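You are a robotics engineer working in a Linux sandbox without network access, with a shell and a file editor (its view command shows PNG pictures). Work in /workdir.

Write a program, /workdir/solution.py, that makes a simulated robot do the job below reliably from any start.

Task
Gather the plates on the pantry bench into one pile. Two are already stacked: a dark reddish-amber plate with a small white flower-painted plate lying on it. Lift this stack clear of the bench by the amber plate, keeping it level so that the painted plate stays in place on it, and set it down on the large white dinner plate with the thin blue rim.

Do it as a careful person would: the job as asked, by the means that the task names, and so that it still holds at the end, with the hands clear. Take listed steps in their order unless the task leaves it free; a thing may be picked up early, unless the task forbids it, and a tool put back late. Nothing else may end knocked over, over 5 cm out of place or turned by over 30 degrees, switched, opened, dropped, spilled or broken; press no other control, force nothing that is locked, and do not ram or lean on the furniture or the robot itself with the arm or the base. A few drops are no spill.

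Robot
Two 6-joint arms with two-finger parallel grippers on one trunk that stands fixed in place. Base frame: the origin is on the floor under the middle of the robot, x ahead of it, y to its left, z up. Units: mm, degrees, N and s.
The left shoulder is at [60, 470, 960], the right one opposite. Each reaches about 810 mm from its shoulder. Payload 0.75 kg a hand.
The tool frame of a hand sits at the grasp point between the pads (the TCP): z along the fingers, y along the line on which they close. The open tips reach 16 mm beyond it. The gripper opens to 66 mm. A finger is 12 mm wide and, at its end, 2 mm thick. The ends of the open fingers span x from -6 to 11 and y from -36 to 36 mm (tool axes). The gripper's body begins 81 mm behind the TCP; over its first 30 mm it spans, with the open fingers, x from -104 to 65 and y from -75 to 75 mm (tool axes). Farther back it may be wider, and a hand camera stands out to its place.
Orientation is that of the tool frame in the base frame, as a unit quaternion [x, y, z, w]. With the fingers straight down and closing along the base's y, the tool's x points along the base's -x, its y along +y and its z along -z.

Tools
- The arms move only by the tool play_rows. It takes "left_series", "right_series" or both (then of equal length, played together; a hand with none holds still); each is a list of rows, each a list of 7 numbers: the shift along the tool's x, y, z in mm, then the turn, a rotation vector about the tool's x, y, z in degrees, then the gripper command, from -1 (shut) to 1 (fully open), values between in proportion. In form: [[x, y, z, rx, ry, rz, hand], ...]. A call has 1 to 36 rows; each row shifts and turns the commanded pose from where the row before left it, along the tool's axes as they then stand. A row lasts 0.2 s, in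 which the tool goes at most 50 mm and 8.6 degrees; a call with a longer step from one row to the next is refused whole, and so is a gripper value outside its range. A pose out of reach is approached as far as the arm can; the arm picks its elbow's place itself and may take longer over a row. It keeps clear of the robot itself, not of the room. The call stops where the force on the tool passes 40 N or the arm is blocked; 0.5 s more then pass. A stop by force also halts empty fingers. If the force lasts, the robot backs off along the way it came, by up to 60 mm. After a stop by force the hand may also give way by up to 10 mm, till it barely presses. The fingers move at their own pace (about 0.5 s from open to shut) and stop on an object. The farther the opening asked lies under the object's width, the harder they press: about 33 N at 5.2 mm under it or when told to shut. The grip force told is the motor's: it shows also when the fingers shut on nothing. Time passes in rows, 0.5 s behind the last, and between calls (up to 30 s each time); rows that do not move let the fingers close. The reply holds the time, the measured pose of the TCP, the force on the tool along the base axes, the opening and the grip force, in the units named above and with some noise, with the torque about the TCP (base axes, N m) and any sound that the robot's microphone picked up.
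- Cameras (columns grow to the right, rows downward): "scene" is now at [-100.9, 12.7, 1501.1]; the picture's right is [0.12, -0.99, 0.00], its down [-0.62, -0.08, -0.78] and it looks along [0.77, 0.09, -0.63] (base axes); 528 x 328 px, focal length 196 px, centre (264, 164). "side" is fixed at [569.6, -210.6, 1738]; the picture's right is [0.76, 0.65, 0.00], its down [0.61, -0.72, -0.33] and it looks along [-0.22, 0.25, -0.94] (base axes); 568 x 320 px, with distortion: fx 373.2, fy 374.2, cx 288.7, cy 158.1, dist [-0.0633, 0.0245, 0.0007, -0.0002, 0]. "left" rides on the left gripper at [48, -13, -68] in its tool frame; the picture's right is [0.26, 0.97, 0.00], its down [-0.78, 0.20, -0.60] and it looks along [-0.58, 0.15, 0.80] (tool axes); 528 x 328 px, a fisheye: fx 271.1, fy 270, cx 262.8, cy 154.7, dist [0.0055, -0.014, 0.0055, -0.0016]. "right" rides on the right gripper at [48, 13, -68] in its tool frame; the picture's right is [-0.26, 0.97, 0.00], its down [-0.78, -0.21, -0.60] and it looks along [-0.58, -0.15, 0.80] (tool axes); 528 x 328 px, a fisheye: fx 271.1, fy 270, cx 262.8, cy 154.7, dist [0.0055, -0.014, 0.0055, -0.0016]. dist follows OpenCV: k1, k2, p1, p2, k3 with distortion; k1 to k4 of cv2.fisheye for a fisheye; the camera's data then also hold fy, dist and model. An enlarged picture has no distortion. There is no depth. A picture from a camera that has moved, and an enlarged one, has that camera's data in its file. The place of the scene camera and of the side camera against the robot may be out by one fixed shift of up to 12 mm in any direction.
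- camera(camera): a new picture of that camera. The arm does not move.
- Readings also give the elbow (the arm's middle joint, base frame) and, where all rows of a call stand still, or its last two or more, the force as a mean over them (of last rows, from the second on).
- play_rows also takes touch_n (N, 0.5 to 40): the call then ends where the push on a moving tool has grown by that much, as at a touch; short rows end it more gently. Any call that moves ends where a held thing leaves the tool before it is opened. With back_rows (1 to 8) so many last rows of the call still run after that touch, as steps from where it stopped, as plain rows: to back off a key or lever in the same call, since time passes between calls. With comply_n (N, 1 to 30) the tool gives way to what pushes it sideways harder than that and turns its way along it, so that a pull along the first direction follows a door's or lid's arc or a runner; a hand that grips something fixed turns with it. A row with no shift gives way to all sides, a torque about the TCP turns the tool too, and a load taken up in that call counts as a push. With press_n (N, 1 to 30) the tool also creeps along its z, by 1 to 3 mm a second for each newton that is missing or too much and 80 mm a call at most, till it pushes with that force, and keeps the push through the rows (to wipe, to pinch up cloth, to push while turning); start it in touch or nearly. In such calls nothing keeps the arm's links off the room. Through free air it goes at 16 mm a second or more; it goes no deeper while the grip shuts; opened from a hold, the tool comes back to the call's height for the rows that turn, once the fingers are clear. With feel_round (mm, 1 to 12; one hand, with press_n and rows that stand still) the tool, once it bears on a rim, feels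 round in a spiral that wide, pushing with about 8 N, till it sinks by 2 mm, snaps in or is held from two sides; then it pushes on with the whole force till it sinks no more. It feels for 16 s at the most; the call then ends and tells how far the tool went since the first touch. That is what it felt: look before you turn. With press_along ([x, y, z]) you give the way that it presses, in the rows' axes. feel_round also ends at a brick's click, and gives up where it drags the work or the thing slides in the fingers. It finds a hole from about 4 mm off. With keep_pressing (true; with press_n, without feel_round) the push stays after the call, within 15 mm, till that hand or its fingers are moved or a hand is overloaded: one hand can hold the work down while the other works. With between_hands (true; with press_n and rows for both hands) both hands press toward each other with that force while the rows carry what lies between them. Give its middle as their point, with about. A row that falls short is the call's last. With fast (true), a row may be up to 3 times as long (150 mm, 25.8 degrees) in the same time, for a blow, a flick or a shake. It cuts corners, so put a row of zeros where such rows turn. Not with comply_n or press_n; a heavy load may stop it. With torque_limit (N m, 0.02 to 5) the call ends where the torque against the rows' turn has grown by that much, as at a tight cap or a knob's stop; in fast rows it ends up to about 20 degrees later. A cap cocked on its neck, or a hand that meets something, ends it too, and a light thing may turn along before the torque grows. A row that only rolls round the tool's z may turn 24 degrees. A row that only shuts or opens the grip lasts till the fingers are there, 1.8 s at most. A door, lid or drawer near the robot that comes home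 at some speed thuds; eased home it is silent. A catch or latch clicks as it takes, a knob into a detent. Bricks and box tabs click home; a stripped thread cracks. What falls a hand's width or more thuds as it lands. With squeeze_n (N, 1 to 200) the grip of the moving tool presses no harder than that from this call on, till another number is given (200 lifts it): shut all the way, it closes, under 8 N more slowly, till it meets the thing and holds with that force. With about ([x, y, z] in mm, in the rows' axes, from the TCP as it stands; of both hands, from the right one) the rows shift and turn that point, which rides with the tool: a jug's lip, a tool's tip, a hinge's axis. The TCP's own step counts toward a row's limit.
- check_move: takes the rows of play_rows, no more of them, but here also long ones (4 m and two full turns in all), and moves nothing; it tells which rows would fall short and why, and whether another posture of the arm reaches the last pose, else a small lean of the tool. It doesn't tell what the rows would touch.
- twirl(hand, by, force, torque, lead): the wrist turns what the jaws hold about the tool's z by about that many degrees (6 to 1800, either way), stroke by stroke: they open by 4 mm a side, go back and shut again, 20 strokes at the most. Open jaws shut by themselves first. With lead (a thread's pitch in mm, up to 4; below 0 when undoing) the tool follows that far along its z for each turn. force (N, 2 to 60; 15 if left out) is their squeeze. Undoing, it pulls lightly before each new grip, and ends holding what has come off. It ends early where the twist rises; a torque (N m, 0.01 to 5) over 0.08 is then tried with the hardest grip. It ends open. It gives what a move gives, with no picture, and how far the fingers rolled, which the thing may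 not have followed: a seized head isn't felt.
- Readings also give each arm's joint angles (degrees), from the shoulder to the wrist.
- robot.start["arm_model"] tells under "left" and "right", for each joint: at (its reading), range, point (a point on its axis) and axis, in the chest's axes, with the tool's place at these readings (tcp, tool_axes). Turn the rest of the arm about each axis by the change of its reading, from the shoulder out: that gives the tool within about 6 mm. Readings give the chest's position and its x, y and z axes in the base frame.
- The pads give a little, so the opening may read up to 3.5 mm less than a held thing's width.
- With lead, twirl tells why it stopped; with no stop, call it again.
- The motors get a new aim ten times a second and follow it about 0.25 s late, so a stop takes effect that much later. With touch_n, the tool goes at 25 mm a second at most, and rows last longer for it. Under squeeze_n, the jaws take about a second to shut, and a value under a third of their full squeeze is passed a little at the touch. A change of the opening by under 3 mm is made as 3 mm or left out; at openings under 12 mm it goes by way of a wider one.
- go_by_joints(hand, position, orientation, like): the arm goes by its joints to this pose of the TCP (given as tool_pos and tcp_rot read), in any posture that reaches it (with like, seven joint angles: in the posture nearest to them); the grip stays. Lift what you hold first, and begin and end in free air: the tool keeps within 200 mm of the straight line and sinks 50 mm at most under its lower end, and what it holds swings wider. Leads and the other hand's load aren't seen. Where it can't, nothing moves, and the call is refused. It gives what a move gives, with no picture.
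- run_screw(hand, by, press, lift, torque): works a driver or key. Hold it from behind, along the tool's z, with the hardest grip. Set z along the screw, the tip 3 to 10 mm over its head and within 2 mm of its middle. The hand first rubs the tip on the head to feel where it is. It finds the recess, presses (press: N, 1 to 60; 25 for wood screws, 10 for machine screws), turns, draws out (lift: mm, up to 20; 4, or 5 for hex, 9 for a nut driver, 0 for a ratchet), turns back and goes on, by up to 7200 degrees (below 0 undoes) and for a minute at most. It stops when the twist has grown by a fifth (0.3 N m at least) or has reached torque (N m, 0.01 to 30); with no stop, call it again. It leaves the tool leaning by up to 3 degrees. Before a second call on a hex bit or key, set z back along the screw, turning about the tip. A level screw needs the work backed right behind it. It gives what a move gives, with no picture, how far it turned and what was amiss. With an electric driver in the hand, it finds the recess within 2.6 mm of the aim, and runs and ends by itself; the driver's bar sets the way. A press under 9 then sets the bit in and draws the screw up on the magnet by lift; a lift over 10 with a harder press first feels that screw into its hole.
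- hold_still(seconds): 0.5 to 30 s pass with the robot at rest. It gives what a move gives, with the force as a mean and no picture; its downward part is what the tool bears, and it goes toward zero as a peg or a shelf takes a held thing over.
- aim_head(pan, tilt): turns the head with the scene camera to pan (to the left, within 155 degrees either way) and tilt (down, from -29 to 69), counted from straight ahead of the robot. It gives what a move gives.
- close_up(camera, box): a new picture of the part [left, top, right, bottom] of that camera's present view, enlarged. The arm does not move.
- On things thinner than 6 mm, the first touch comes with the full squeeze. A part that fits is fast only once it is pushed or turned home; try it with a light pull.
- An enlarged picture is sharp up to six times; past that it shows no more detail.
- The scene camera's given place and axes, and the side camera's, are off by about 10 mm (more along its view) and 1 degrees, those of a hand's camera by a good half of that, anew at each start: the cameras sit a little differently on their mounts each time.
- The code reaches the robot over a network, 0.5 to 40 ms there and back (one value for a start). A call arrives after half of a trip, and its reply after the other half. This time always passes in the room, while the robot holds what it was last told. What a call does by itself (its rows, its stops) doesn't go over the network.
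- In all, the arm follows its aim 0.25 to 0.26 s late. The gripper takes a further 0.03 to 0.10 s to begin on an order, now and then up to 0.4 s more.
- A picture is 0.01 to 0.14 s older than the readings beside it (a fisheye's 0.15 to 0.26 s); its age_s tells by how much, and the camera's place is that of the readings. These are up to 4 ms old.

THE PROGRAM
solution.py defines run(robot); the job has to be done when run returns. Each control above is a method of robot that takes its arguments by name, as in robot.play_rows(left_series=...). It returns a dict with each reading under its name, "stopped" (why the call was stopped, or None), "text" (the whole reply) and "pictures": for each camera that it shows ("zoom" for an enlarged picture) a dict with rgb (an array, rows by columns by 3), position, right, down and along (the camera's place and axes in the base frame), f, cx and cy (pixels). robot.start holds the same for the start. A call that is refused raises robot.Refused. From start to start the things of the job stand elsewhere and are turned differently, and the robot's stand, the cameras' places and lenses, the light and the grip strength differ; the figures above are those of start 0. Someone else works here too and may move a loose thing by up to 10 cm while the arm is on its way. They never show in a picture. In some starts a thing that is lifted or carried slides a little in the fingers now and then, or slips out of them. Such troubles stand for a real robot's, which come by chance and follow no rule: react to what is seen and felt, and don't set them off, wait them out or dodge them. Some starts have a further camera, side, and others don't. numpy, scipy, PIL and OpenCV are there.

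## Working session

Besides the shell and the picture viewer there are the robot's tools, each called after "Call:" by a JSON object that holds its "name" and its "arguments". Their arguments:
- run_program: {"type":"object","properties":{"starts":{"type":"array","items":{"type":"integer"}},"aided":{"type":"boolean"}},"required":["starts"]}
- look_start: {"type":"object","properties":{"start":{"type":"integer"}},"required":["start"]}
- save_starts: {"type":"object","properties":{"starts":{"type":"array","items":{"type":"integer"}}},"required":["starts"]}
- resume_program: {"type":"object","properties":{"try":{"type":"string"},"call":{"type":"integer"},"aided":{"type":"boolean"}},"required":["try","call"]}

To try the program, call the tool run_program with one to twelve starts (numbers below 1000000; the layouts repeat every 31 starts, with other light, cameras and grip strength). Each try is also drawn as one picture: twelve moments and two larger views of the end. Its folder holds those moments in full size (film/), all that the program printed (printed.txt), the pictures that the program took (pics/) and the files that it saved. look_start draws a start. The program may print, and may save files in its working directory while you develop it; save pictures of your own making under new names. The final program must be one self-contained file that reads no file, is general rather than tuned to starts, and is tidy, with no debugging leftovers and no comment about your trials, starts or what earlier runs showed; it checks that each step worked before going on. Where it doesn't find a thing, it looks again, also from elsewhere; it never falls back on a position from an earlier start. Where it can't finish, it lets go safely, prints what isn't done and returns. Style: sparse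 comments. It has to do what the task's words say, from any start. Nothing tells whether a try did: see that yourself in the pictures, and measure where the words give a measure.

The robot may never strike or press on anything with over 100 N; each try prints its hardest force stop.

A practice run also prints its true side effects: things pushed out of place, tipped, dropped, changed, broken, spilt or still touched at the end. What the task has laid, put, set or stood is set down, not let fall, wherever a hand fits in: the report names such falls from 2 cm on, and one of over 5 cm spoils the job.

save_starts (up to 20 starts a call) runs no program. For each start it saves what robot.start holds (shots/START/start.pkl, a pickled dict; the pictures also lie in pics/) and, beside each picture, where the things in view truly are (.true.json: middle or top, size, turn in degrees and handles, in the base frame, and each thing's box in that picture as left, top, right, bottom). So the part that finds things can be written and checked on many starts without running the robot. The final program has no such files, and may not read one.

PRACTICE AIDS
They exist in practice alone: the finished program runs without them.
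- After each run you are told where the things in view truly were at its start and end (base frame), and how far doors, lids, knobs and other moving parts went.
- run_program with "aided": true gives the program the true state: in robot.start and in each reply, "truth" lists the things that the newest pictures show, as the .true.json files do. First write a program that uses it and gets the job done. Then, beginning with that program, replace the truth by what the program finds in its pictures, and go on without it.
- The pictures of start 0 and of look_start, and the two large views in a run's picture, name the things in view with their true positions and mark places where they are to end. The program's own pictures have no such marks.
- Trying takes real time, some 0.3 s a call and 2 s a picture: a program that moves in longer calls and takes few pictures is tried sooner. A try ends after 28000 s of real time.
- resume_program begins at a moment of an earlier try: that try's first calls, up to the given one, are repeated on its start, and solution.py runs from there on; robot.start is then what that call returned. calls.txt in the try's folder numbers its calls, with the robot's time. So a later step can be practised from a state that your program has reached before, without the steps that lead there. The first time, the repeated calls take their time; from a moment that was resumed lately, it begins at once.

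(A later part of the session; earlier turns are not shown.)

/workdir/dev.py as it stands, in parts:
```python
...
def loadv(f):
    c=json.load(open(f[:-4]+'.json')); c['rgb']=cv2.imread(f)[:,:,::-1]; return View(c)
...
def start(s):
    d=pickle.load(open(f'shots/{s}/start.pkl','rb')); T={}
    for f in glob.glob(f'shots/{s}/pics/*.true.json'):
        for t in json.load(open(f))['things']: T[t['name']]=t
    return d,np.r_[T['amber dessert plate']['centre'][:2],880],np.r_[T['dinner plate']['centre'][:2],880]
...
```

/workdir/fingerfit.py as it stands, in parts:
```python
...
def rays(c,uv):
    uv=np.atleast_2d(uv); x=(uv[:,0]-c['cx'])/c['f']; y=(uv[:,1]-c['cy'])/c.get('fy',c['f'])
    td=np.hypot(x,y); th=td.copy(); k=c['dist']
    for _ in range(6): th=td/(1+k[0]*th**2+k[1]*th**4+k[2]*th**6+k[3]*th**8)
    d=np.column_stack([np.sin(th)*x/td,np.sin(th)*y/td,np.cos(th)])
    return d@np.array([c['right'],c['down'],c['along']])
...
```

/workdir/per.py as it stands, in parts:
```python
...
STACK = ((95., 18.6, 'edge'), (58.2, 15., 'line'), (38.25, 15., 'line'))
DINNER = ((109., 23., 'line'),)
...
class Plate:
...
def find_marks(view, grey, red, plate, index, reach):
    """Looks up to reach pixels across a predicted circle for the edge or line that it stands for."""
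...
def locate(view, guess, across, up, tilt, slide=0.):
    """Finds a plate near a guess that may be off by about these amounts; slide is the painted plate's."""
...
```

Call:
{"name": "run_program", "arguments": {"starts": [0,1,2,3,5,7,13,15,19,22,27,28], "aided": true}}

```text
start 0: the program ran to its end; ended at 8 s after 8 calls; force stops 0; side effects: none; picture: runs/007_start0/film.png
truly, at the start (base frame, mm): amber dessert plate middle [450.0, -114.0, 891.0], turned 90.0 degrees; dinner plate middle [542.0, 164.0, 892.0], turned 133.0 degrees; painted plate middle [450.0, -114.0, 891.0], turned 90.0 degrees; clay wine jug middle [450.0, 482.0, 945.0], turned -90.0 degrees; beaker of coffee beans middle [470.0, -424.0, 923.0], turned -90.0 degrees; coffee mill crank middle [643.0, -300.0, 1022.0], turned to 0.0 degrees (shut 0.0, open 360.0)
truly, at the end (base frame, mm): amber dessert plate middle [450.0, -114.0, 891.0], turned 90.0 degrees; dinner plate middle [542.0, 164.0, 892.0], turned 133.0 degrees; lid middle [450.0, -600.0, 1004.0], turned -90.0 degrees; clay wine jug middle [450.0, 482.0, 945.0], turned -90.0 degrees; beaker of coffee beans middle [470.0, -424.0, 923.0], turned -90.0 degrees; screw jar of lentils middle [450.0, -600.0, 944.0], turned -90.0 degrees; lid middle [450.0, -750.0, 1004.0], turned -90.0 degrees; meat mincer crank middle [643.0, 550.0, 1022.0], turned to 0.0 degrees (shut 0.0, open 360.0); coffee mill crank middle [643.0, -300.0, 1022.0], turned to 0.0 degrees (shut 0.0, open 360.0); wine cask tap middle [110.0, 725.0, 912.0], turned to 0.0 degrees (shut 0.0, open 90.0); screw jar of chickpeas middle [450.0, -750.0, 944.0], turned -90.0 degrees; steel oil can middle [450.0, 734.0, 943.0],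 turned -90.0 degrees
truly, parts that move: coffee mill crank turns from 0 (shut) to 360 (open) degrees: 0 at the start, 0 to 0 on the way, 0 at the end; meat mincer crank turns from 0 (shut) to 360 (open) degrees: 0 at the start, 0 to 0 on the way, 0 at the end; wine cask tap turns from 0 (shut) to 90 (open) degrees: 0 at the start, 0 to 0 on the way, 0 at the end
[271.5, 431.4, 1164.3] [272.0, -431.4, 1164.8] None True
RES [25.22  2.72 -4.86] [0.08 0.54] [0.98 1.   1.  ] [0.07 0.03] | [ 24.53   4.17 -10.04] [0.12 0.59] [0.98] edge 321.0

start 1: the program ran to its end; ended at 8 s after 8 calls; force stops 0; side effects: none; picture: runs/007_start1/film.png
truly, at the start (base frame, mm): amber dessert plate middle [400.0, 24.0, 891.0], turned 90.0 degrees; dinner plate middle [410.0, 270.0, 892.0], turned -81.0 degrees; painted plate middle [400.0, 24.0, 891.0], turned 90.0 degrees; beaker of coffee beans middle [420.0, -286.0, 923.0], turned -90.0 degrees; clay wine jug middle [400.0, 482.0, 945.0], turned -90.0 degrees; coffee mill crank middle [593.0, -300.0, 1022.0], turned to 0.0 degrees (shut 0.0, open 360.0)
truly, at the end (base frame, mm): amber dessert plate middle [400.0, 24.0, 891.0], turned 90.0 degrees; dinner plate middle [410.0, 270.0, 892.0], turned -81.0 degrees; lid middle [400.0, -600.0, 1004.0], turned -90.0 degrees; clay wine jug middle [400.0, 482.0, 945.0], turned -90.0 degrees; screw jar of lentils middle [400.0, -600.0, 944.0], turned -90.0 degrees; beaker of coffee beans middle [420.0, -286.0, 923.0], turned -90.0 degrees; lid middle [400.0, -750.0, 1004.0], turned -90.0 degrees; meat mincer crank middle [593.0, 550.0, 1022.0], turned to 0.0 degrees (shut 0.0, open 360.0); coffee mill crank middle [593.0, -300.0, 1022.0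], turned to 0.0 degrees (shut 0.0, open 360.0); screw jar of chickpeas middle [400.0, -750.0, 944.0], turned -90.0 degrees; steel oil can middle [400.0, 734.0, 943.0], turned -90.0 degrees
truly, parts that move: coffee mill crank turns from 0 (shut) to 360 (open) degrees: 0 at the start, 0 to 0 on the way, 0 at the end; meat mincer crank turns from 0 (shut) to 360 (open) degrees: 0 at the start, 0 to 0 on the way, 0 at the end
[273.6, 429.6, 1167.6] [273.8, -436.5, 1163.6] None True
RES [14.78 -4.16 -3.85] [-0.55  0.45] [0.96 1.   1.  ] [0.11 0.06] | [15.68 -3.12 -7.77] [-0.54  0.5 ] [0.93] edge 275.0

start 2: the program ran to its end; ended at 7 s after 8 calls; force stops 0; side effects: none; picture: runs/007_start2/film.png
truly, at the start (base frame, mm): amber dessert plate middle [448.0, 10.0, 891.0], turned 90.0 degrees; dinner plate middle [428.0, 276.0, 892.0], turned 177.0 degrees; lid middle [400.0, -550.0, 1004.0], turned -90.0 degrees; lid middle [400.0, -700.0, 1004.0], turned -90.0 degrees; screw jar of lentils middle [400.0, -550.0, 944.0], turned -90.0 degrees; screw jar of chickpeas middle [400.0, -700.0, 944.0], turned -90.0 degrees; clay wine jug middle [400.0, 531.0, 945.0], turned -90.0 degrees; lid middle [400.0, -850.0, 1004.0], turned -90.0 degrees; screw jar of rice middle [400.0, -850.0, 944.0], turned -90.0 degrees; scale needle middle [664.0, -700.0, 985.0], turned to 0.0 degrees (shut -20.0, open 320.0); meat mincer crank middle [593.0, 600.0, 1022.0], turned to 0.0 degrees (shut 0.0, open 360.0); burger press ram middle [730.0, 250.0, 1045.0], slid to 0.0 (shut 0.0, open 85.0); beaker of coffee beans middle [468.0, -300.0, 923.0], turned -90.0 degrees; scale pan middle [730.0, -700.0, 1132.0], slid to 0.0 (shut -1.0, open 21.0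); painted plate middle [448.0, 10.0, 891.0], turned 90.0 degrees; burger press lever middle [760.0, 201.0, 1230.0], turned to 0.0 degrees (shut 0.0, open 100.0)
truly, at the end (base frame, mm): amber dessert plate middle [448.0, 10.0, 891.0], turned 90.0 degrees; dinner plate middle [428.0, 276.0, 892.0], turned 177.0 degrees; lid middle [400.0, -550.0, 1004.0], turned -90.0 degrees; clay wine jug middle [400.0, 531.0, 945.0], turned -90.0 degrees; screw jar of lentils middle [400.0, -550.0, 944.0], turned -90.0 degrees; lid middle [400.0, -700.0, 1004.0], turned -90.0 degrees; beaker of coffee beans middle [468.0, -300.0, 923.0], turned -90.0 degrees; screw jar of chickpeas middle [400.0, -700.0, 944.0], turned -90.0 degrees; meat mincer crank middle [593.0, 600.0, 1022.0], turned to 0.0 degrees (shut 0.0, open 360.0); coffee mill crank middle [593.0, -250.0, 1022.0], turned to 0.0 degrees (shut 0.0, open 360.0)
truly, parts that move: scale needle turns from -20 (shut) to 320 (open) degrees: 0 at the start, 0 to 0 on the way, 0 at the end; meat mincer crank turns from 0 (shut) to 360 (open) degrees: 0 at the start, 0 to 0 on the way, 0 at the end; burger press ram slides from 0 (shut) to 85 (open) mm: 0 at the start, 0 to 0 on the way, 0 at the end; scale pan slides from -1 (shut) to 21 (open) mm: 0 at the start, 0 to 0 on the way, 0 at the end; burger press lever turns from 0 (shut) to 100 (open) degrees: 0 at the start, 0 to 0 on the way, 0 at the end; coffee mill crank turns from 0 (shut) to 360 (open) degrees: 0 at the start, 0 to 0 on the way, 0 at the end
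[271.8, 429.7, 1165.9] [272.3, -431.1, 1164.8] None True
RES [  1.04 -13.19 -13.85] [0.4  0.76] [0.98 1.   1.  ] [0.05 0.03] | [  5.6  -10.21 -23.3 ] [0.03 0.69] [0.81] edge 277.5567254487116

start 3: the program ran to its end; ended at 8 s after 8 calls; force stops 0; side effects: none; picture: runs/007_start3/film.png
truly, at the start (base frame, mm): amber dessert plate middle [450.0, -46.0, 891.0], turned 90.0 degrees; dinner plate middle [462.0, 273.0, 892.0], turned -152.0 degrees; lid middle [450.0, -700.0, 1004.0], turned -90.0 degrees; lid middle [450.0, -550.0, 1004.0], turned -90.0 degrees; screw jar of chickpeas middle [450.0, -700.0, 944.0], turned -90.0 degrees; screw jar of lentils middle [450.0, -550.0, 944.0], turned -90.0 degrees; lid middle [450.0, -850.0, 1004.0], turned -90.0 degrees; screw jar of rice middle [450.0, -850.0, 944.0], turned -90.0 degrees; clay wine jug middle [450.0, 532.0, 945.0], turned -90.0 degrees; beaker of coffee beans middle [470.0, -356.0, 923.0], turned -90.0 degrees; scale needle middle [714.0, -700.0, 985.0], turned to 0.0 degrees (shut -20.0, open 320.0); meat mincer crank middle [643.0, 600.0, 1022.0], turned to 0.0 degrees (shut 0.0, open 360.0); burger press ram middle [780.0, 250.0, 1045.0], slid to 0.0 (shut 0.0, open 85.0); scale pan middle [780.0, -700.0, 1132.0], slid to 0.0 (shut -1.0, open 21.0); painted plate middle [450.0, -46.0, 891.0], turned 90.0 degrees
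truly, at the end (base frame, mm): amber dessert plate middle [450.0, -46.0, 891.0], turned 90.0 degrees; dinner plate middle [462.0, 273.0, 892.0], turned -152.0 degrees; lid middle [450.0, -550.0, 1004.0], turned -90.0 degrees; clay wine jug middle [450.0, 532.0, 945.0], turned -90.0 degrees; screw jar of lentils middle [450.0, -550.0, 944.0], turned -90.0 degrees; beaker of coffee beans middle [470.0, -356.0, 923.0], turned -90.0 degrees; lid middle [450.0, -700.0, 1004.0], turned -90.0 degrees; screw jar of chickpeas middle [450.0, -700.0, 944.0], turned -90.0 degrees; meat mincer crank middle [643.0, 600.0, 1022.0], turned to 0.0 degrees (shut 0.0, open 360.0); coffee mill crank middle [643.0, -250.0, 1022.0], turned to 0.0 degrees (shut 0.0, open 360.0)
truly, parts that move: scale needle turns from -20 (shut) to 320 (open) degrees: 0 at the start, 0 to 0 on the way, 0 at the end; meat mincer crank turns from 0 (shut) to 360 (open) degrees: 0 at the start, 0 to 0 on the way, 0 at the end; burger press ram slides from 0 (shut) to 85 (open) mm: 0 at the start, 0 to 0 on the way, 0 at the end; scale pan slides from -1 (shut) to 21 (open) mm: 0 at the start, 0 to 0 on the way, 0 at the end; coffee mill crank turns from 0 (shut) to 360 (open) degrees: 0 at the start, 0 to 0 on the way, 0 at the end
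[272.1, 428.6, 1169.6] [271.3, -430.8, 1163.9] None True
RES [  5.18  -0.93 -14.71] [-0.14  0.05] [0.99 1.   1.  ] [0.08 0.06] | [  7.56   0.82 -17.44] [-0.13  0.09] [0.92] edge 323.0

start 5: the program ran to its end; ended at 8 s after 8 calls; force stops 0; side effects: none; picture: runs/007_start5/film.png
truly, at the start (base frame, mm): amber dessert plate middle [480.0, -40.0, 891.0], turned 90.0 degrees; dinner plate middle [387.0, 232.0, 892.0], turned -164.0 degrees; lid middle [400.0, -600.0, 1004.0], turned -90.0 degrees; lid middle [400.0, -750.0, 1004.0], turned -90.0 degrees; screw jar of lentils middle [400.0, -600.0, 944.0], turned -90.0 degrees; screw jar of chickpeas middle [400.0, -750.0, 944.0], turned -90.0 degrees; lid middle [400.0, -900.0, 1004.0], turned -90.0 degrees; clay wine jug middle [400.0, 482.0, 945.0], turned -90.0 degrees; screw jar of rice middle [400.0, -900.0, 944.0], turned -90.0 degrees; scale needle middle [664.0, -750.0, 985.0], turned to 0.0 degrees (shut -20.0, open 320.0); beaker of coffee beans middle [500.0, -350.0, 923.0], turned -90.0 degrees; meat mincer crank middle [593.0, 550.0, 1022.0], turned to 0.0 degrees (shut 0.0, open 360.0); scale pan middle [730.0, -750.0, 1132.0], slid to 0.0 (shut -1.0, open 21.0); burger press ram middle [730.0, 200.0, 1045.0], slid to 0.0 (shut 0.0, open 85.0); painted plate middle [480.0, -40.0, 891.0], turned 90.0 degrees; coffee mill crank middle [593.0, -300.0, 1022.0], turned to 0.0 degrees (shut 0.0, open 360.0)
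truly, at the end (base frame, mm): amber dessert plate middle [480.0, -40.0, 891.0], turned 90.0 degrees; dinner plate middle [387.0, 232.0, 892.0], turned -164.0 degrees; lid middle [400.0, -600.0, 1004.0], turned -90.0 degrees; clay wine jug middle [400.0, 482.0, 945.0], turned -90.0 degrees; screw jar of lentils middle [400.0, -600.0, 944.0], turned -90.0 degrees; beaker of coffee beans middle [500.0, -350.0, 923.0], turned -90.0 degrees; coffee mill crank middle [593.0, -300.0, 1022.0], turned to 0.0 degrees (shut 0.0, open 360.0); meat mincer crank middle [593.0, 550.0, 1022.0], turned to 0.0 degrees (shut 0.0, open 360.0); lid middle [400.0, -750.0, 1004.0], turned -90.0 degrees; steel oil can middle [400.0, 734.0, 943.0], turned -90.0 degrees; screw jar of chickpeas middle [400.0, -750.0, 944.0], turned -90.0 degrees; wine cask tap middle [60.0, 725.0, 912.0], turned to 0.0 degrees (shut 0.0, open 90.0)
truly, parts that move: scale needle turns from -20 (shut) to 320 (open) degrees: 0 at the start, 0 to 0 on the way, 0 at the end; meat mincer crank turns from 0 (shut) to 360 (open) degrees: 0 at the start, 0 to 0 on the way, 0 at the end; scale pan slides from -1 (shut) to 21 (open) mm: 0 at the start, 0 to 0 on the way, 0 at the end; burger press ram slides from 0 (shut) to 85 (open) mm: 0 at the start, 0 to 0 on the way, 0 at the end; coffee mill crank turns from 0 (shut) to 360 (open) degrees: 0 at the start, 0 to 0 on the way, 0 at the end; wine cask tap turns from 0 (shut) to 90 (open) degrees: 0 at the start, 0 to 0 on the way, 0 at the end
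[271.7, 428.9, 1163.5] [271.6, -428.6, 1163.8] None True
RES [-0.15  2.88 -5.83] [ 0.49 -0.35] [0.97 1.   1.  ] [0.02 0.04] | [-3.26  3.81 -5.31] [ 0.51 -0.32] [1.] edge 276.8931621268278

start 7: the program ran to its end; ended at 7 s after 8 calls; force stops 0; side effects: none; picture: runs/007_start7/film.png
truly, at the start (base frame, mm): amber dessert plate middle [354.0, -40.0, 891.0], turned 90.0 degrees; dinner plate middle [399.0, 253.0, 892.0], turned -18.0 degrees; painted plate middle [354.0, -40.0, 891.0], turned 90.0 degrees; clay wine jug middle [400.0, 481.0, 945.0], turned -90.0 degrees; beaker of coffee beans middle [374.0, -350.0, 923.0], turned -90.0 degrees; coffee mill crank middle [593.0, -300.0, 1022.0], turned to 0.0 degrees (shut 0.0, open 360.0); meat mincer crank middle [593.0, 550.0, 1022.0], turned to 0.0 degrees (shut 0.0, open 360.0); burger press ram middle [730.0, 200.0, 1045.0], slid to 0.0 (shut 0.0, open 85.0)
truly, at the end (base frame, mm): amber dessert plate middle [354.0, -40.0, 891.0], turned 90.0 degrees; dinner plate middle [399.0, 253.0, 892.0], turned -18.0 degrees; lid middle [400.0, -600.0, 1004.0], turned -90.0 degrees; clay wine jug middle [400.0, 481.0, 945.0], turned -90.0 degrees; beaker of coffee beans middle [374.0, -350.0, 923.0], turned -90.0 degrees; screw jar of lentils middle [400.0, -600.0, 944.0], turned -90.0 degrees; meat mincer crank middle [593.0, 550.0, 1022.0], turned to 0.0 degrees (shut 0.0, open 360.0); lid middle [400.0, -750.0, 1004.0], turned -90.0 degrees; coffee mill crank middle [593.0, -300.0, 1022.0], turned to 0.0 degrees (shut 0.0, open 360.0); screw jar of chickpeas middle [400.0, -750.0, 944.0], turned -90.0 degrees; steel oil can middle [400.0, 733.0, 943.0], turned -90.0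 degrees
truly, parts that move: coffee mill crank turns from 0 (shut) to 360 (open) degrees: 0 at the start, 0 to 0 on the way, 0 at the end; meat mincer crank turns from 0 (shut) to 360 (open) degrees: 0 at the start, 0 to 0 on the way, 0 at the end; burger press ram slides from 0 (shut) to 85 (open) mm: 0 at the start, 0 to 0 on the way, 0 at the end; wine cask tap turns from 0 (shut) to 90 (open) degrees: 0 at the start, 0 to 0 on the way, 0 at the end
[272.9, 428.4, 1168.4] [269.7, -431.8, 1165.7] None True
RES [-5.88 11.88 -2.01] [-0.39 -0.21] [0.96 1.   1.  ] [0.14 0.04] | [-12.24  14.16  -2.68] [-0.38 -0.15] [1.] edge 275.0

start 13: the program ran to its end; ended at 7 s after 8 calls; force stops 0; side effects: none; picture: runs/007_start13/film.png
truly, at the start (base frame, mm): amber dessert plate middle [527.0, -90.0, 891.0], turned 90.0 degrees; dinner plate middle [440.0, 183.0, 892.0], turned 122.0 degrees; lid middle [400.0, -650.0, 1004.0], turned -90.0 degrees; lid middle [400.0, -800.0, 1004.0], turned -90.0 degrees; screw jar of lentils middle [400.0, -650.0, 944.0], turned -90.0 degrees; screw jar of chickpeas middle [400.0, -800.0, 944.0], turned -90.0 degrees; lid middle [400.0, -950.0, 1004.0], turned -90.0 degrees; screw jar of rice middle [400.0, -950.0, 944.0], turned -90.0 degrees; clay wine jug middle [400.0, 432.0, 945.0], turned -90.0 degrees; scale needle middle [664.0, -800.0, 985.0], turned to 0.0 degrees (shut -20.0, open 320.0); beaker of coffee beans middle [547.0, -400.0, 923.0], turned -90.0 degrees; painted plate middle [527.0, -90.0, 891.0], turned 90.0 degrees; scale pan middle [730.0, -800.0, 1132.0], slid to 0.0 (shut -1.0, open 21.0); coffee mill crank middle [593.0, -350.0, 1022.0], turned to 0.0 degrees (shut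 0.0, open 360.0); burger press ram middle [730.0, 150.0, 1045.0], slid to 0.0 (shut 0.0, open 85.0); meat mincer crank middle [593.0, 500.0, 1022.0], turned to 0.0 degrees (shut 0.0, open 360.0)
truly, at the end (base frame, mm): amber dessert plate middle [527.0, -90.0, 891.0], turned 90.0 degrees; dinner plate middle [440.0, 183.0, 892.0], turned 122.0 degrees; clay wine jug middle [400.0, 432.0, 945.0], turned -90.0 degrees; lid middle [400.0, -650.0, 1004.0], turned -90.0 degrees; screw jar of lentils middle [400.0, -650.0, 944.0], turned -90.0 degrees; meat mincer crank middle [593.0, 500.0, 1022.0], turned to 0.0 degrees (shut 0.0, open 360.0); coffee mill crank middle [593.0, -350.0, 1022.0], turned to 0.0 degrees (shut 0.0, open 360.0); beaker of coffee beans middle [547.0, -400.0, 923.0], turned -90.0 degrees; steel oil can middle [400.0, 684.0, 943.0], turned -90.0 degrees; wine cask tap middle [60.0, 675.0, 912.0], turned to 0.0 degrees (shut 0.0, open 90.0); lid middle [400.0, -800.0, 1004.0], turned -90.0 degrees
truly, parts that move: scale needle turns from -20 (shut) to 320 (open) degrees: 0 at the start, 0 to 0 on the way, 0 at the end; scale pan slides from -1 (shut) to 21 (open) mm: 0 at the start, 0 to 0 on the way, 0 at the end; coffee mill crank turns from 0 (shut) to 360 (open) degrees: 0 at the start, 0 to 0 on the way, 0 at the end; burger press ram slides from 0 (shut) to 85 (open) mm: 0 at the start, 0 to 0 on the way, 0 at the end; meat mincer crank turns from 0 (shut) to 360 (open) degrees: 0 at the start, 0 to 0 on the way, 0 at the end; wine cask tap turns from 0 (shut) to 90 (open) degrees: 0 at the start, 0 to 0 on the way, 0 at the end
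[273.9, 429.8, 1164.9] [272.6, -429.2, 1162.6] None True
RES [ -8.67  -9.39 -13.69] [ 0.55 -0.35] [0.98 1.   1.  ] [-0.03  0.06] | [ -9.43  -7.53 -12.72] [ 0.62 -0.32] [0.97] edge 278.2460006193432

start 15: the program ran to its end; ended at 8 s after 8 calls; force stops 0; side effects: none; picture: runs/007_start15/film.png
truly, at the start (base frame, mm): amber dessert plate middle [547.0, -40.0, 891.0], turned 90.0 degrees; dinner plate middle [475.0, 240.0, 892.0], turned 148.0 degrees; lid middle [450.0, -600.0, 1004.0], turned -90.0 degrees; lid middle [450.0, -750.0, 1004.0], turned -90.0 degrees; screw jar of lentils middle [450.0, -600.0, 944.0], turned -90.0 degrees; screw jar of chickpeas middle [450.0, -750.0, 944.0], turned -90.0 degrees; lid middle [450.0, -900.0, 1004.0], turned -90.0 degrees; screw jar of rice middle [450.0, -900.0, 944.0], turned -90.0 degrees; clay wine jug middle [450.0, 481.0, 945.0], turned -90.0 degrees; scale needle middle [714.0, -750.0, 985.0], turned to 0.0 degrees (shut -20.0, open 320.0); painted plate middle [547.0, -40.0, 891.0], turned 90.0 degrees; beaker of coffee beans middle [567.0, -350.0, 923.0], turned -90.0 degrees; scale pan middle [780.0, -750.0, 1132.0], slid to 0.0 (shut -1.0, open 21.0); burger press ram middle [780.0, 200.0, 1045.0], slid to 0.0 (shut 0.0, open 85.0); meat mincer crank middle [643.0, 550.0, 1022.0], turned to 0.0 degrees (shut 0.0, open 360.0)
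truly, at the end (base frame, mm): amber dessert plate middle [547.0, -40.0, 891.0], turned 90.0 degrees; dinner plate middle [475.0, 240.0, 892.0], turned 148.0 degrees; lid middle [450.0, -600.0, 1004.0], turned -90.0 degrees; clay wine jug middle [450.0, 481.0, 945.0], turned -90.0 degrees; screw jar of lentils middle [450.0, -600.0, 944.0], turned -90.0 degrees; beaker of coffee beans middle [567.0, -350.0, 923.0], turned -90.0 degrees; lid middle [450.0, -750.0, 1004.0], turned -90.0 degrees; meat mincer crank middle [643.0, 550.0, 1022.0], turned to 0.0 degrees (shut 0.0, open 360.0); coffee mill crank middle [643.0, -300.0, 1022.0], turned to 0.0 degrees (shut 0.0, open 360.0); wine cask tap middle [110.0, 725.0, 912.0], turned to 0.0 degrees (shut 0.0, open 90.0); screw jar of chickpeas middle [450.0, -750.0, 944.0], turned -90.0 degrees; steel oil can middle [450.0, 733.0, 943.0], turned -90.0 degrees
truly, parts that move: scale needle turns from -20 (shut) to 320 (open) degrees: 0 at the start, 0 to 0 on the way, 0 at the end; scale pan slides from -1 (shut) to 21 (open) mm: 0 at the start, 0 to 0 on the way, 0 at the end; burger press ram slides from 0 (shut) to 85 (open) mm: 0 at the start, 0 to 0 on the way, 0 at the end; meat mincer crank turns from 0 (shut) to 360 (open) degrees: 0 at the start, 0 to 0 on the way, 0 at the end; coffee mill crank turns from 0 (shut) to 360 (open) degrees: 0 at the start, 0 to 0 on the way, 0 at the end; wine cask tap turns from 0 (shut) to 90 (open) degrees: 0 at the start, 0 to 0 on the way, 0 at the end
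[272.6, 430.4, 1164.4] [271.4, -430.5, 1165.4] None True
RES [ 4.77 -9.65 -6.41] [ 0.26 -0.32] [0.99 1.   1.  ] [-0.03  0.05] | [ 2.29 -8.48 -6.79] [ 0.28 -0.29] [0.91] edge 323.5237303748139

start 19: the program ran to its end; ended at 8 s after 8 calls; force stops 0; side effects: none; picture: runs/007_start19/film.png
truly, at the start (base frame, mm): amber dessert plate middle [400.0, -236.0, 891.0], turned 90.0 degrees; dinner plate middle [466.0, 53.0, 892.0], turned 58.0 degrees; painted plate middle [400.0, -236.0, 891.0], turned 90.0 degrees; coffee mill crank middle [593.0, -350.0, 1022.0], turned to 0.0 degrees (shut 0.0, open 360.0); beaker of coffee beans middle [420.0, -546.0, 923.0], turned -90.0 degrees; clay wine jug middle [400.0, 431.0, 945.0], turned -90.0 degrees; lid middle [400.0, -650.0, 1004.0], turned -90.0 degrees; screw jar of lentils middle [400.0, -650.0, 944.0], turned -90.0 degrees
truly, at the end (base frame, mm): amber dessert plate middle [400.0, -236.0, 891.0], turned 90.0 degrees; dinner plate middle [466.0, 53.0, 892.0], turned 58.0 degrees; clay wine jug middle [400.0, 431.0, 945.0], turned -90.0 degrees; lid middle [400.0, -650.0, 1004.0], turned -90.0 degrees; beaker of coffee beans middle [420.0, -546.0, 923.0], turned -90.0 degrees; screw jar of lentils middle [400.0, -650.0, 944.0], turned -90.0 degrees; meat mincer crank middle [593.0, 500.0, 1022.0], turned to 0.0 degrees (shut 0.0, open 360.0); painted plate middle [400.0, -236.0, 891.0], turned 90.0 degrees; coffee mill crank middle [593.0, -350.0, 1022.0], turned to 0.0 degrees (shut 0.0, open 360.0); steel oil can middle [400.0, 683.0, 943.0], turned -90.0 degrees; wine cask tap middle [60.0, 675.0, 912.0], turned to 0.0 degrees (shut 0.0, open 90.0); lid middle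 [400.0, -800.0, 1004.0], turned -90.0 degrees
truly, parts that move: coffee mill crank turns from 0 (shut) to 360 (open) degrees: 0 at the start, 0 to 0 on the way, 0 at the end; meat mincer crank turns from 0 (shut) to 360 (open) degrees: 0 at the start, 0 to 0 on the way, 0 at the end; wine cask tap turns from 0 (shut) to 90 (open) degrees: 0 at the start, 0 to 0 on the way, 0 at the end
[270.5, 431.1, 1164.3] [270.4, -429.6, 1165.4] None True
RES [-5.68  2.17 -3.82] [ 0.3  -0.42] [0.97 1.   1.  ] [0.08 0.04] | [  2.87   3.59 -10.44] [-0.32 -0.35] [0.87] edge 279.0

start 22: the program ran to its end; ended at 8 s after 8 calls; force stops 0; side effects: none; picture: runs/007_start22/film.png
truly, at the start (base frame, mm): amber dessert plate middle [400.0, -186.0, 891.0], turned 90.0 degrees; dinner plate middle [416.0, 167.0, 892.0], turned -8.0 degrees; painted plate middle [400.0, -186.0, 891.0], turned 90.0 degrees; coffee mill crank middle [593.0, -300.0, 1022.0], turned to 0.0 degrees (shut 0.0, open 360.0); beaker of coffee beans middle [420.0, -496.0, 923.0], turned -90.0 degrees; clay wine jug middle [400.0, 481.0, 945.0], turned -90.0 degrees
truly, at the end (base frame, mm): amber dessert plate middle [400.0, -186.0, 891.0], turned 90.0 degrees; dinner plate middle [416.0, 167.0, 892.0], turned -8.0 degrees; clay wine jug middle [400.0, 481.0, 945.0], turned -90.0 degrees; lid middle [400.0, -600.0, 1004.0], turned -90.0 degrees; beaker of coffee beans middle [420.0, -496.0, 923.0], turned -90.0 degrees; screw jar of lentils middle [400.0, -600.0, 944.0], turned -90.0 degrees; meat mincer crank middle [593.0, 550.0, 1022.0], turned to 0.0 degrees (shut 0.0, open 360.0); coffee mill crank middle [593.0, -300.0, 1022.0], turned to 0.0 degrees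 (shut 0.0, open 360.0); lid middle [400.0, -750.0, 1004.0], turned -90.0 degrees; painted plate middle [400.0, -186.0, 891.0], turned 90.0 degrees; steel oil can middle [400.0, 733.0, 943.0], turned -90.0 degrees; screw jar of chickpeas middle [400.0, -750.0, 944.0], turned -90.0 degrees
truly, parts that move: coffee mill crank turns from 0 (shut) to 360 (open) degrees: 0 at the start, 0 to 0 on the way, 0 at the end; meat mincer crank turns from 0 (shut) to 360 (open) degrees: 0 at the start, 0 to 0 on the way, 0 at the end
[272.0, 431.0, 1161.2] [272.3, -429.6, 1163.5] None True
RES [-10.76 -14.4  -11.58] [0.62 0.28] [0.99 1.   1.  ] [0.08 0.02] | [-11.3  -12.25 -15.45] [0.64 0.3 ] [1.] edge 277.0

start 27: the program ran to its end; ended at 8 s after 8 calls; force stops 0; side effects: none; picture: runs/007_start27/film.png
truly, at the start (base frame, mm): amber dessert plate middle [400.0, 55.0, 891.0], turned 90.0 degrees; dinner plate middle [473.0, 321.0, 892.0], turned 85.0 degrees; painted plate middle [400.0, 55.0, 891.0], turned 90.0 degrees; clay wine jug middle [400.0, 531.0, 945.0], turned -90.0 degrees; beaker of coffee beans middle [420.0, -255.0, 923.0], turned -90.0 degrees; meat mincer crank middle [593.0, 600.0, 1022.0], turned to 0.0 degrees (shut 0.0, open 360.0); burger press ram middle [730.0, 250.0, 1045.0], slid to 0.0 (shut 0.0, open 85.0); coffee mill crank middle [593.0, -250.0, 1022.0], turned to 0.0 degrees (shut 0.0, open 360.0); burger press lever middle [760.0, 201.0, 1230.0], turned to 0.0 degrees (shut 0.0, open 100.0)
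truly, at the end (base frame, mm): amber dessert plate middle [400.0, 55.0, 891.0], turned 90.0 degrees; dinner plate middle [473.0, 321.0, 892.0], turned 85.0 degrees; lid middle [400.0, -550.0, 1004.0], turned -90.0 degrees; clay wine jug middle [400.0, 531.0, 945.0], turned -90.0 degrees; screw jar of lentils middle [400.0, -550.0, 944.0], turned -90.0 degrees; lid middle [400.0, -700.0, 1004.0], turned -90.0 degrees; beaker of coffee beans middle [420.0, -255.0, 923.0], turned -90.0 degrees; screw jar of chickpeas middle [400.0, -700.0, 944.0], turned -90.0 degrees; meat mincer crank middle [593.0, 600.0, 1022.0], turned to 0.0 degrees (shut 0.0, open 360.0); coffee mill crank middle [593.0, -250.0, 1022.0], turned to 0.0 degrees (shut 0.0, open 360.0)
truly, parts that move: meat mincer crank turns from 0 (shut) to 360 (open) degrees: 0 at the start, 0 to 0 on the way, 0 at the end; burger press ram slides from 0 (shut) to 85 (open) mm: 0 at the start, 0 to 0 on the way, 0 at the end; coffee mill crank turns from 0 (shut) to 360 (open) degrees: 0 at the start, 0 to 0 on the way, 0 at the end; burger press lever turns from 0 (shut) to 100 (open) degrees: 0 at the start, 0 to 0 on the way, 0 at the end
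[272.8, 431.5, 1163.8] [271.7, -433.5, 1163.0] None True
RES [10.79 10.24  8.99] [-1.13 -0.71] [1. 1. 1.] [0.13 0.07] | [10.07 11.37 11.36] [-1.16 -0.64] [0.95] edge 273.0

start 28: the program ran to its end; ended at 8 s after 8 calls; force stops 0; side effects: none; picture: runs/007_start28/film.png
truly, at the start (base frame, mm): amber dessert plate middle [400.0, 17.0, 891.0], turned 90.0 degrees; dinner plate middle [393.0, 255.0, 892.0], turned 6.0 degrees; painted plate middle [400.0, 17.0, 891.0], turned 90.0 degrees; clay wine jug middle [400.0, 481.0, 945.0], turned -90.0 degrees; beaker of coffee beans middle [420.0, -293.0, 923.0], turned -90.0 degrees; meat mincer crank middle [593.0, 550.0, 1022.0], turned to 0.0 degrees (shut 0.0, open 360.0); coffee mill crank middle [593.0, -300.0, 1022.0], turned to 0.0 degrees (shut 0.0, open 360.0)
truly, at the end (base frame, mm): amber dessert plate middle [400.0, 17.0, 891.0], turned 90.0 degrees; dinner plate middle [393.0, 255.0, 892.0], turned 6.0 degrees; lid middle [400.0, -600.0, 1004.0], turned -90.0 degrees; clay wine jug middle [400.0, 481.0, 945.0], turned -90.0 degrees; screw jar of lentils middle [400.0, -600.0, 944.0], turned -90.0 degrees; beaker of coffee beans middle [420.0, -293.0, 923.0], turned -90.0 degrees; meat mincer crank middle [593.0, 550.0, 1022.0], turned to 0.0 degrees (shut 0.0, open 360.0); lid middle [400.0, -750.0, 1004.0], turned -90.0 degrees; coffee mill crank middle [593.0, -300.0, 1022.0], turned to 0.0 degrees (shut 0.0, open 360.0); screw jar of chickpeas middle [400.0, -750.0, 944.0], turned -90.0 degrees; steel oil can middle [400.0, 733.0, 943.0], turned -90.0 degrees; wine cask tap middle [60.0, 725.0, 912.0], turned to 0.0 degrees (shut 0.0, open 90.0)
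truly, parts that move: meat mincer crank turns from 0 (shut) to 360 (open) degrees: 0 at the start, 0 to 0 on the way, 0 at the end; coffee mill crank turns from 0 (shut) to 360 (open) degrees: 0 at the start, 0 to 0 on the way, 0 at the end; wine cask tap turns from 0 (shut) to 90 (open) degrees: 0 at the start, 0 to 0 on the way, 0 at the end
[273.2, 428.2, 1167.7] [270.9, -434.3, 1166.1] None True
RES [18.27 -5.41 -2.86] [-0.91  0.11] [0.97 1.   1.  ] [0.11 0.06] | [18.44 -4.23 -5.36] [-0.92  0.17] [1.] edge 274.1777158371198
```

```bash
cd /workdir; ls runs/007_start2/pics; cat > /tmp/dcal.py <<'E'
exec(open('dev.py').read())
import matplotlib; matplotlib.use('Agg'); import matplotlib.pyplot as plt
fig,ax=plt.subplots(4,3,figsize=(14,9)); data=[]
for k,s in enumerate([0,1,2,3,5,7,13,15,19,22,27,28]):
    d,A,D=start(s); z=sorted(glob.glob(f'runs/007_start{s}/pics/*zoom.png'))
    va,vd=loadv(z[1]),loadv(z[2])
    a=locate(va,Plate(STACK,A),15,15,2,1)
    n=a.normal; f=D+(a.foot-A); f=f-n*((f-a.foot)@n)
    out=[]
    g=locate(vd,Plate(DINNER,f,n),8,8,1)
    grey,red=(gaussian_filter(t,0.6) for t in vd.tones)
    found,across,good=find_marks(vd,grey,red,g,0,3.)
    # back-project marks on the plane at height h
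    pic=vd.pic; rays=np.c_[(found-[pic['cx'],pic['cy']])/pic['f'],np.ones(len(found))]@vd.axes
    for h in (19,21,23):
        P=vd.position+rays*(((a.foot+h*n-vd.position)@n)/(rays@n))[:,None]
        fit=least_squares(lambda x:(np.linalg.norm((P-x[:3]*[1,1,0]-[0,0,P[:,2].mean()]),axis=1)-x[2])[good],[*f[:2],109],loss='cauchy',f_scale=0.5)
        c=np.r_[fit.x[:2],P[:,2].mean()]-h*n
        out.append((round(fit.x[2],2),round(np.linalg.norm(c-a.foot)-np.linalg.norm(D-A),2)))
        if h==21: ax.flat[k].plot(np.flatnonzero(good)*3,fit.fun,'.-'); ax.flat[k].set_title(s); ax.flat[k].set_ylim(-2,2)
    print(s,np.array(out).tolist())
plt.tight_layout(); plt.savefig('v/t.png',dpi=80)
E
python3 /tmp/dcal.py
```

```text
000_left.json
000_left.png
000_right.json
000_right.png
000_scene.json
000_scene.png
000_side.json
000_side.png
005_scene.json
005_scene.png
006_zoom.json
006_zoom.png
007_zoom.json
007_zoom.png
008_zoom.json
008_zoom.png
009_scene.json
009_scene.pngTraceback (most recent call last):
  File "/tmp/dcal.py", line 2, in <module>
    import matplotlib; matplotlib.use('Agg'); import matplotlib.pyplot as plt
    ^^^^^^^^^^^^^^^^^
ModuleNotFoundError: No module named 'matplotlib'
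```

View /workdir/v/t.png

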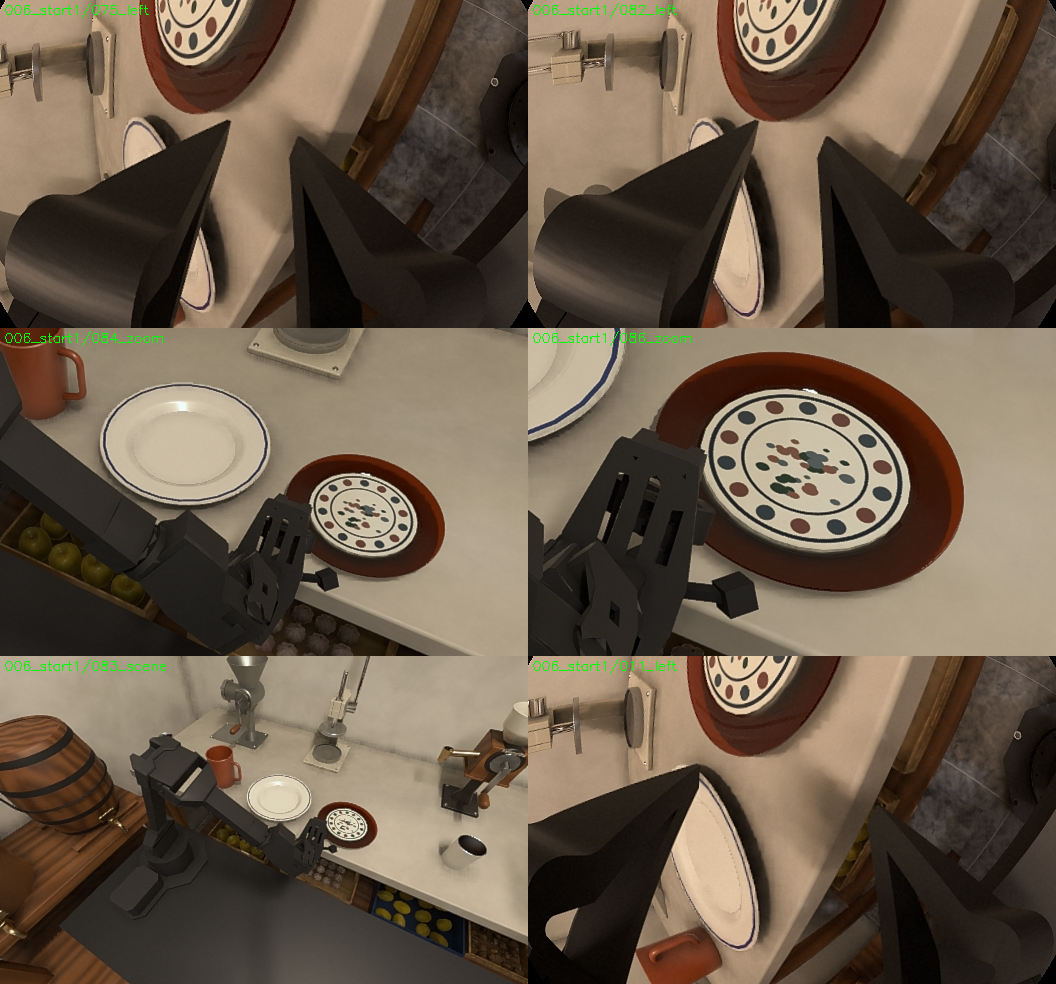

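```bash
cd /workdir; sed -i '/matplotlib/d; /^fig,ax/d; /^plt\./d; s/if h==21: ax.*/if h==21: res=fit.fun/; s/print(s,np.array(out).tolist())/print(s,np.array(out).tolist(),good.sum(),np.percentile(res,[2,25,75,98]).round(2).tolist())/' /tmp/dcal.py; python3 /tmp/dcal.py
```

```text
0 [[109.26, 2.14], [108.89, 0.89], [108.53, -0.35]] 120 [-0.32, -0.15, 0.18, 0.44]
1 [[109.37, 2.09], [109.0, 1.12], [108.64, 0.15]] 120 [-0.29, -0.17, 0.18, 0.68]
2 [[109.07, 2.04], [108.71, 1.26], [108.34, 0.51]] 114 [-0.96, -0.38, 0.27, 1.05]
3 [[109.26, 2.58], [108.9, 1.6], [108.54, 0.64]] 120 [-0.65, -0.16, 0.2, 1.06]
5 [[109.38, 2.06], [109.01, 1.88], [108.64, 1.72]] 120 [-0.26, -0.16, 0.18, 0.41]
7 [[109.34, 2.46], [108.97, 1.37], [108.6, 0.29]] 120 [-0.29, -0.15, 0.16, 0.43]
13 [[109.42, 1.93], [109.05, 1.94], [108.69, 1.97]] 120 [-0.36, -0.16, 0.18, 0.47]
15 [[109.27, 1.91], [108.9, 1.69], [108.54, 1.48]] 120 [-0.97, -0.16, 0.17, 0.86]
19 [[108.97, 1.98], [108.6, 1.37], [108.23, 0.77]] 114 [-0.94, -0.51, 0.26, 0.82]
22 [[109.37, 2.69], [109.01, 2.1], [108.64, 1.51]] 120 [-0.26, -0.17, 0.15, 0.42]
27 [[109.29, 2.11], [108.92, 0.55], [108.55, -1.0]] 119 [-0.35, -0.16, 0.19, 0.47]
28 [[109.39, 1.96], [109.03, 1.18], [108.67, 0.41]] 120 [-0.26, -0.16, 0.17, 0.43]
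```

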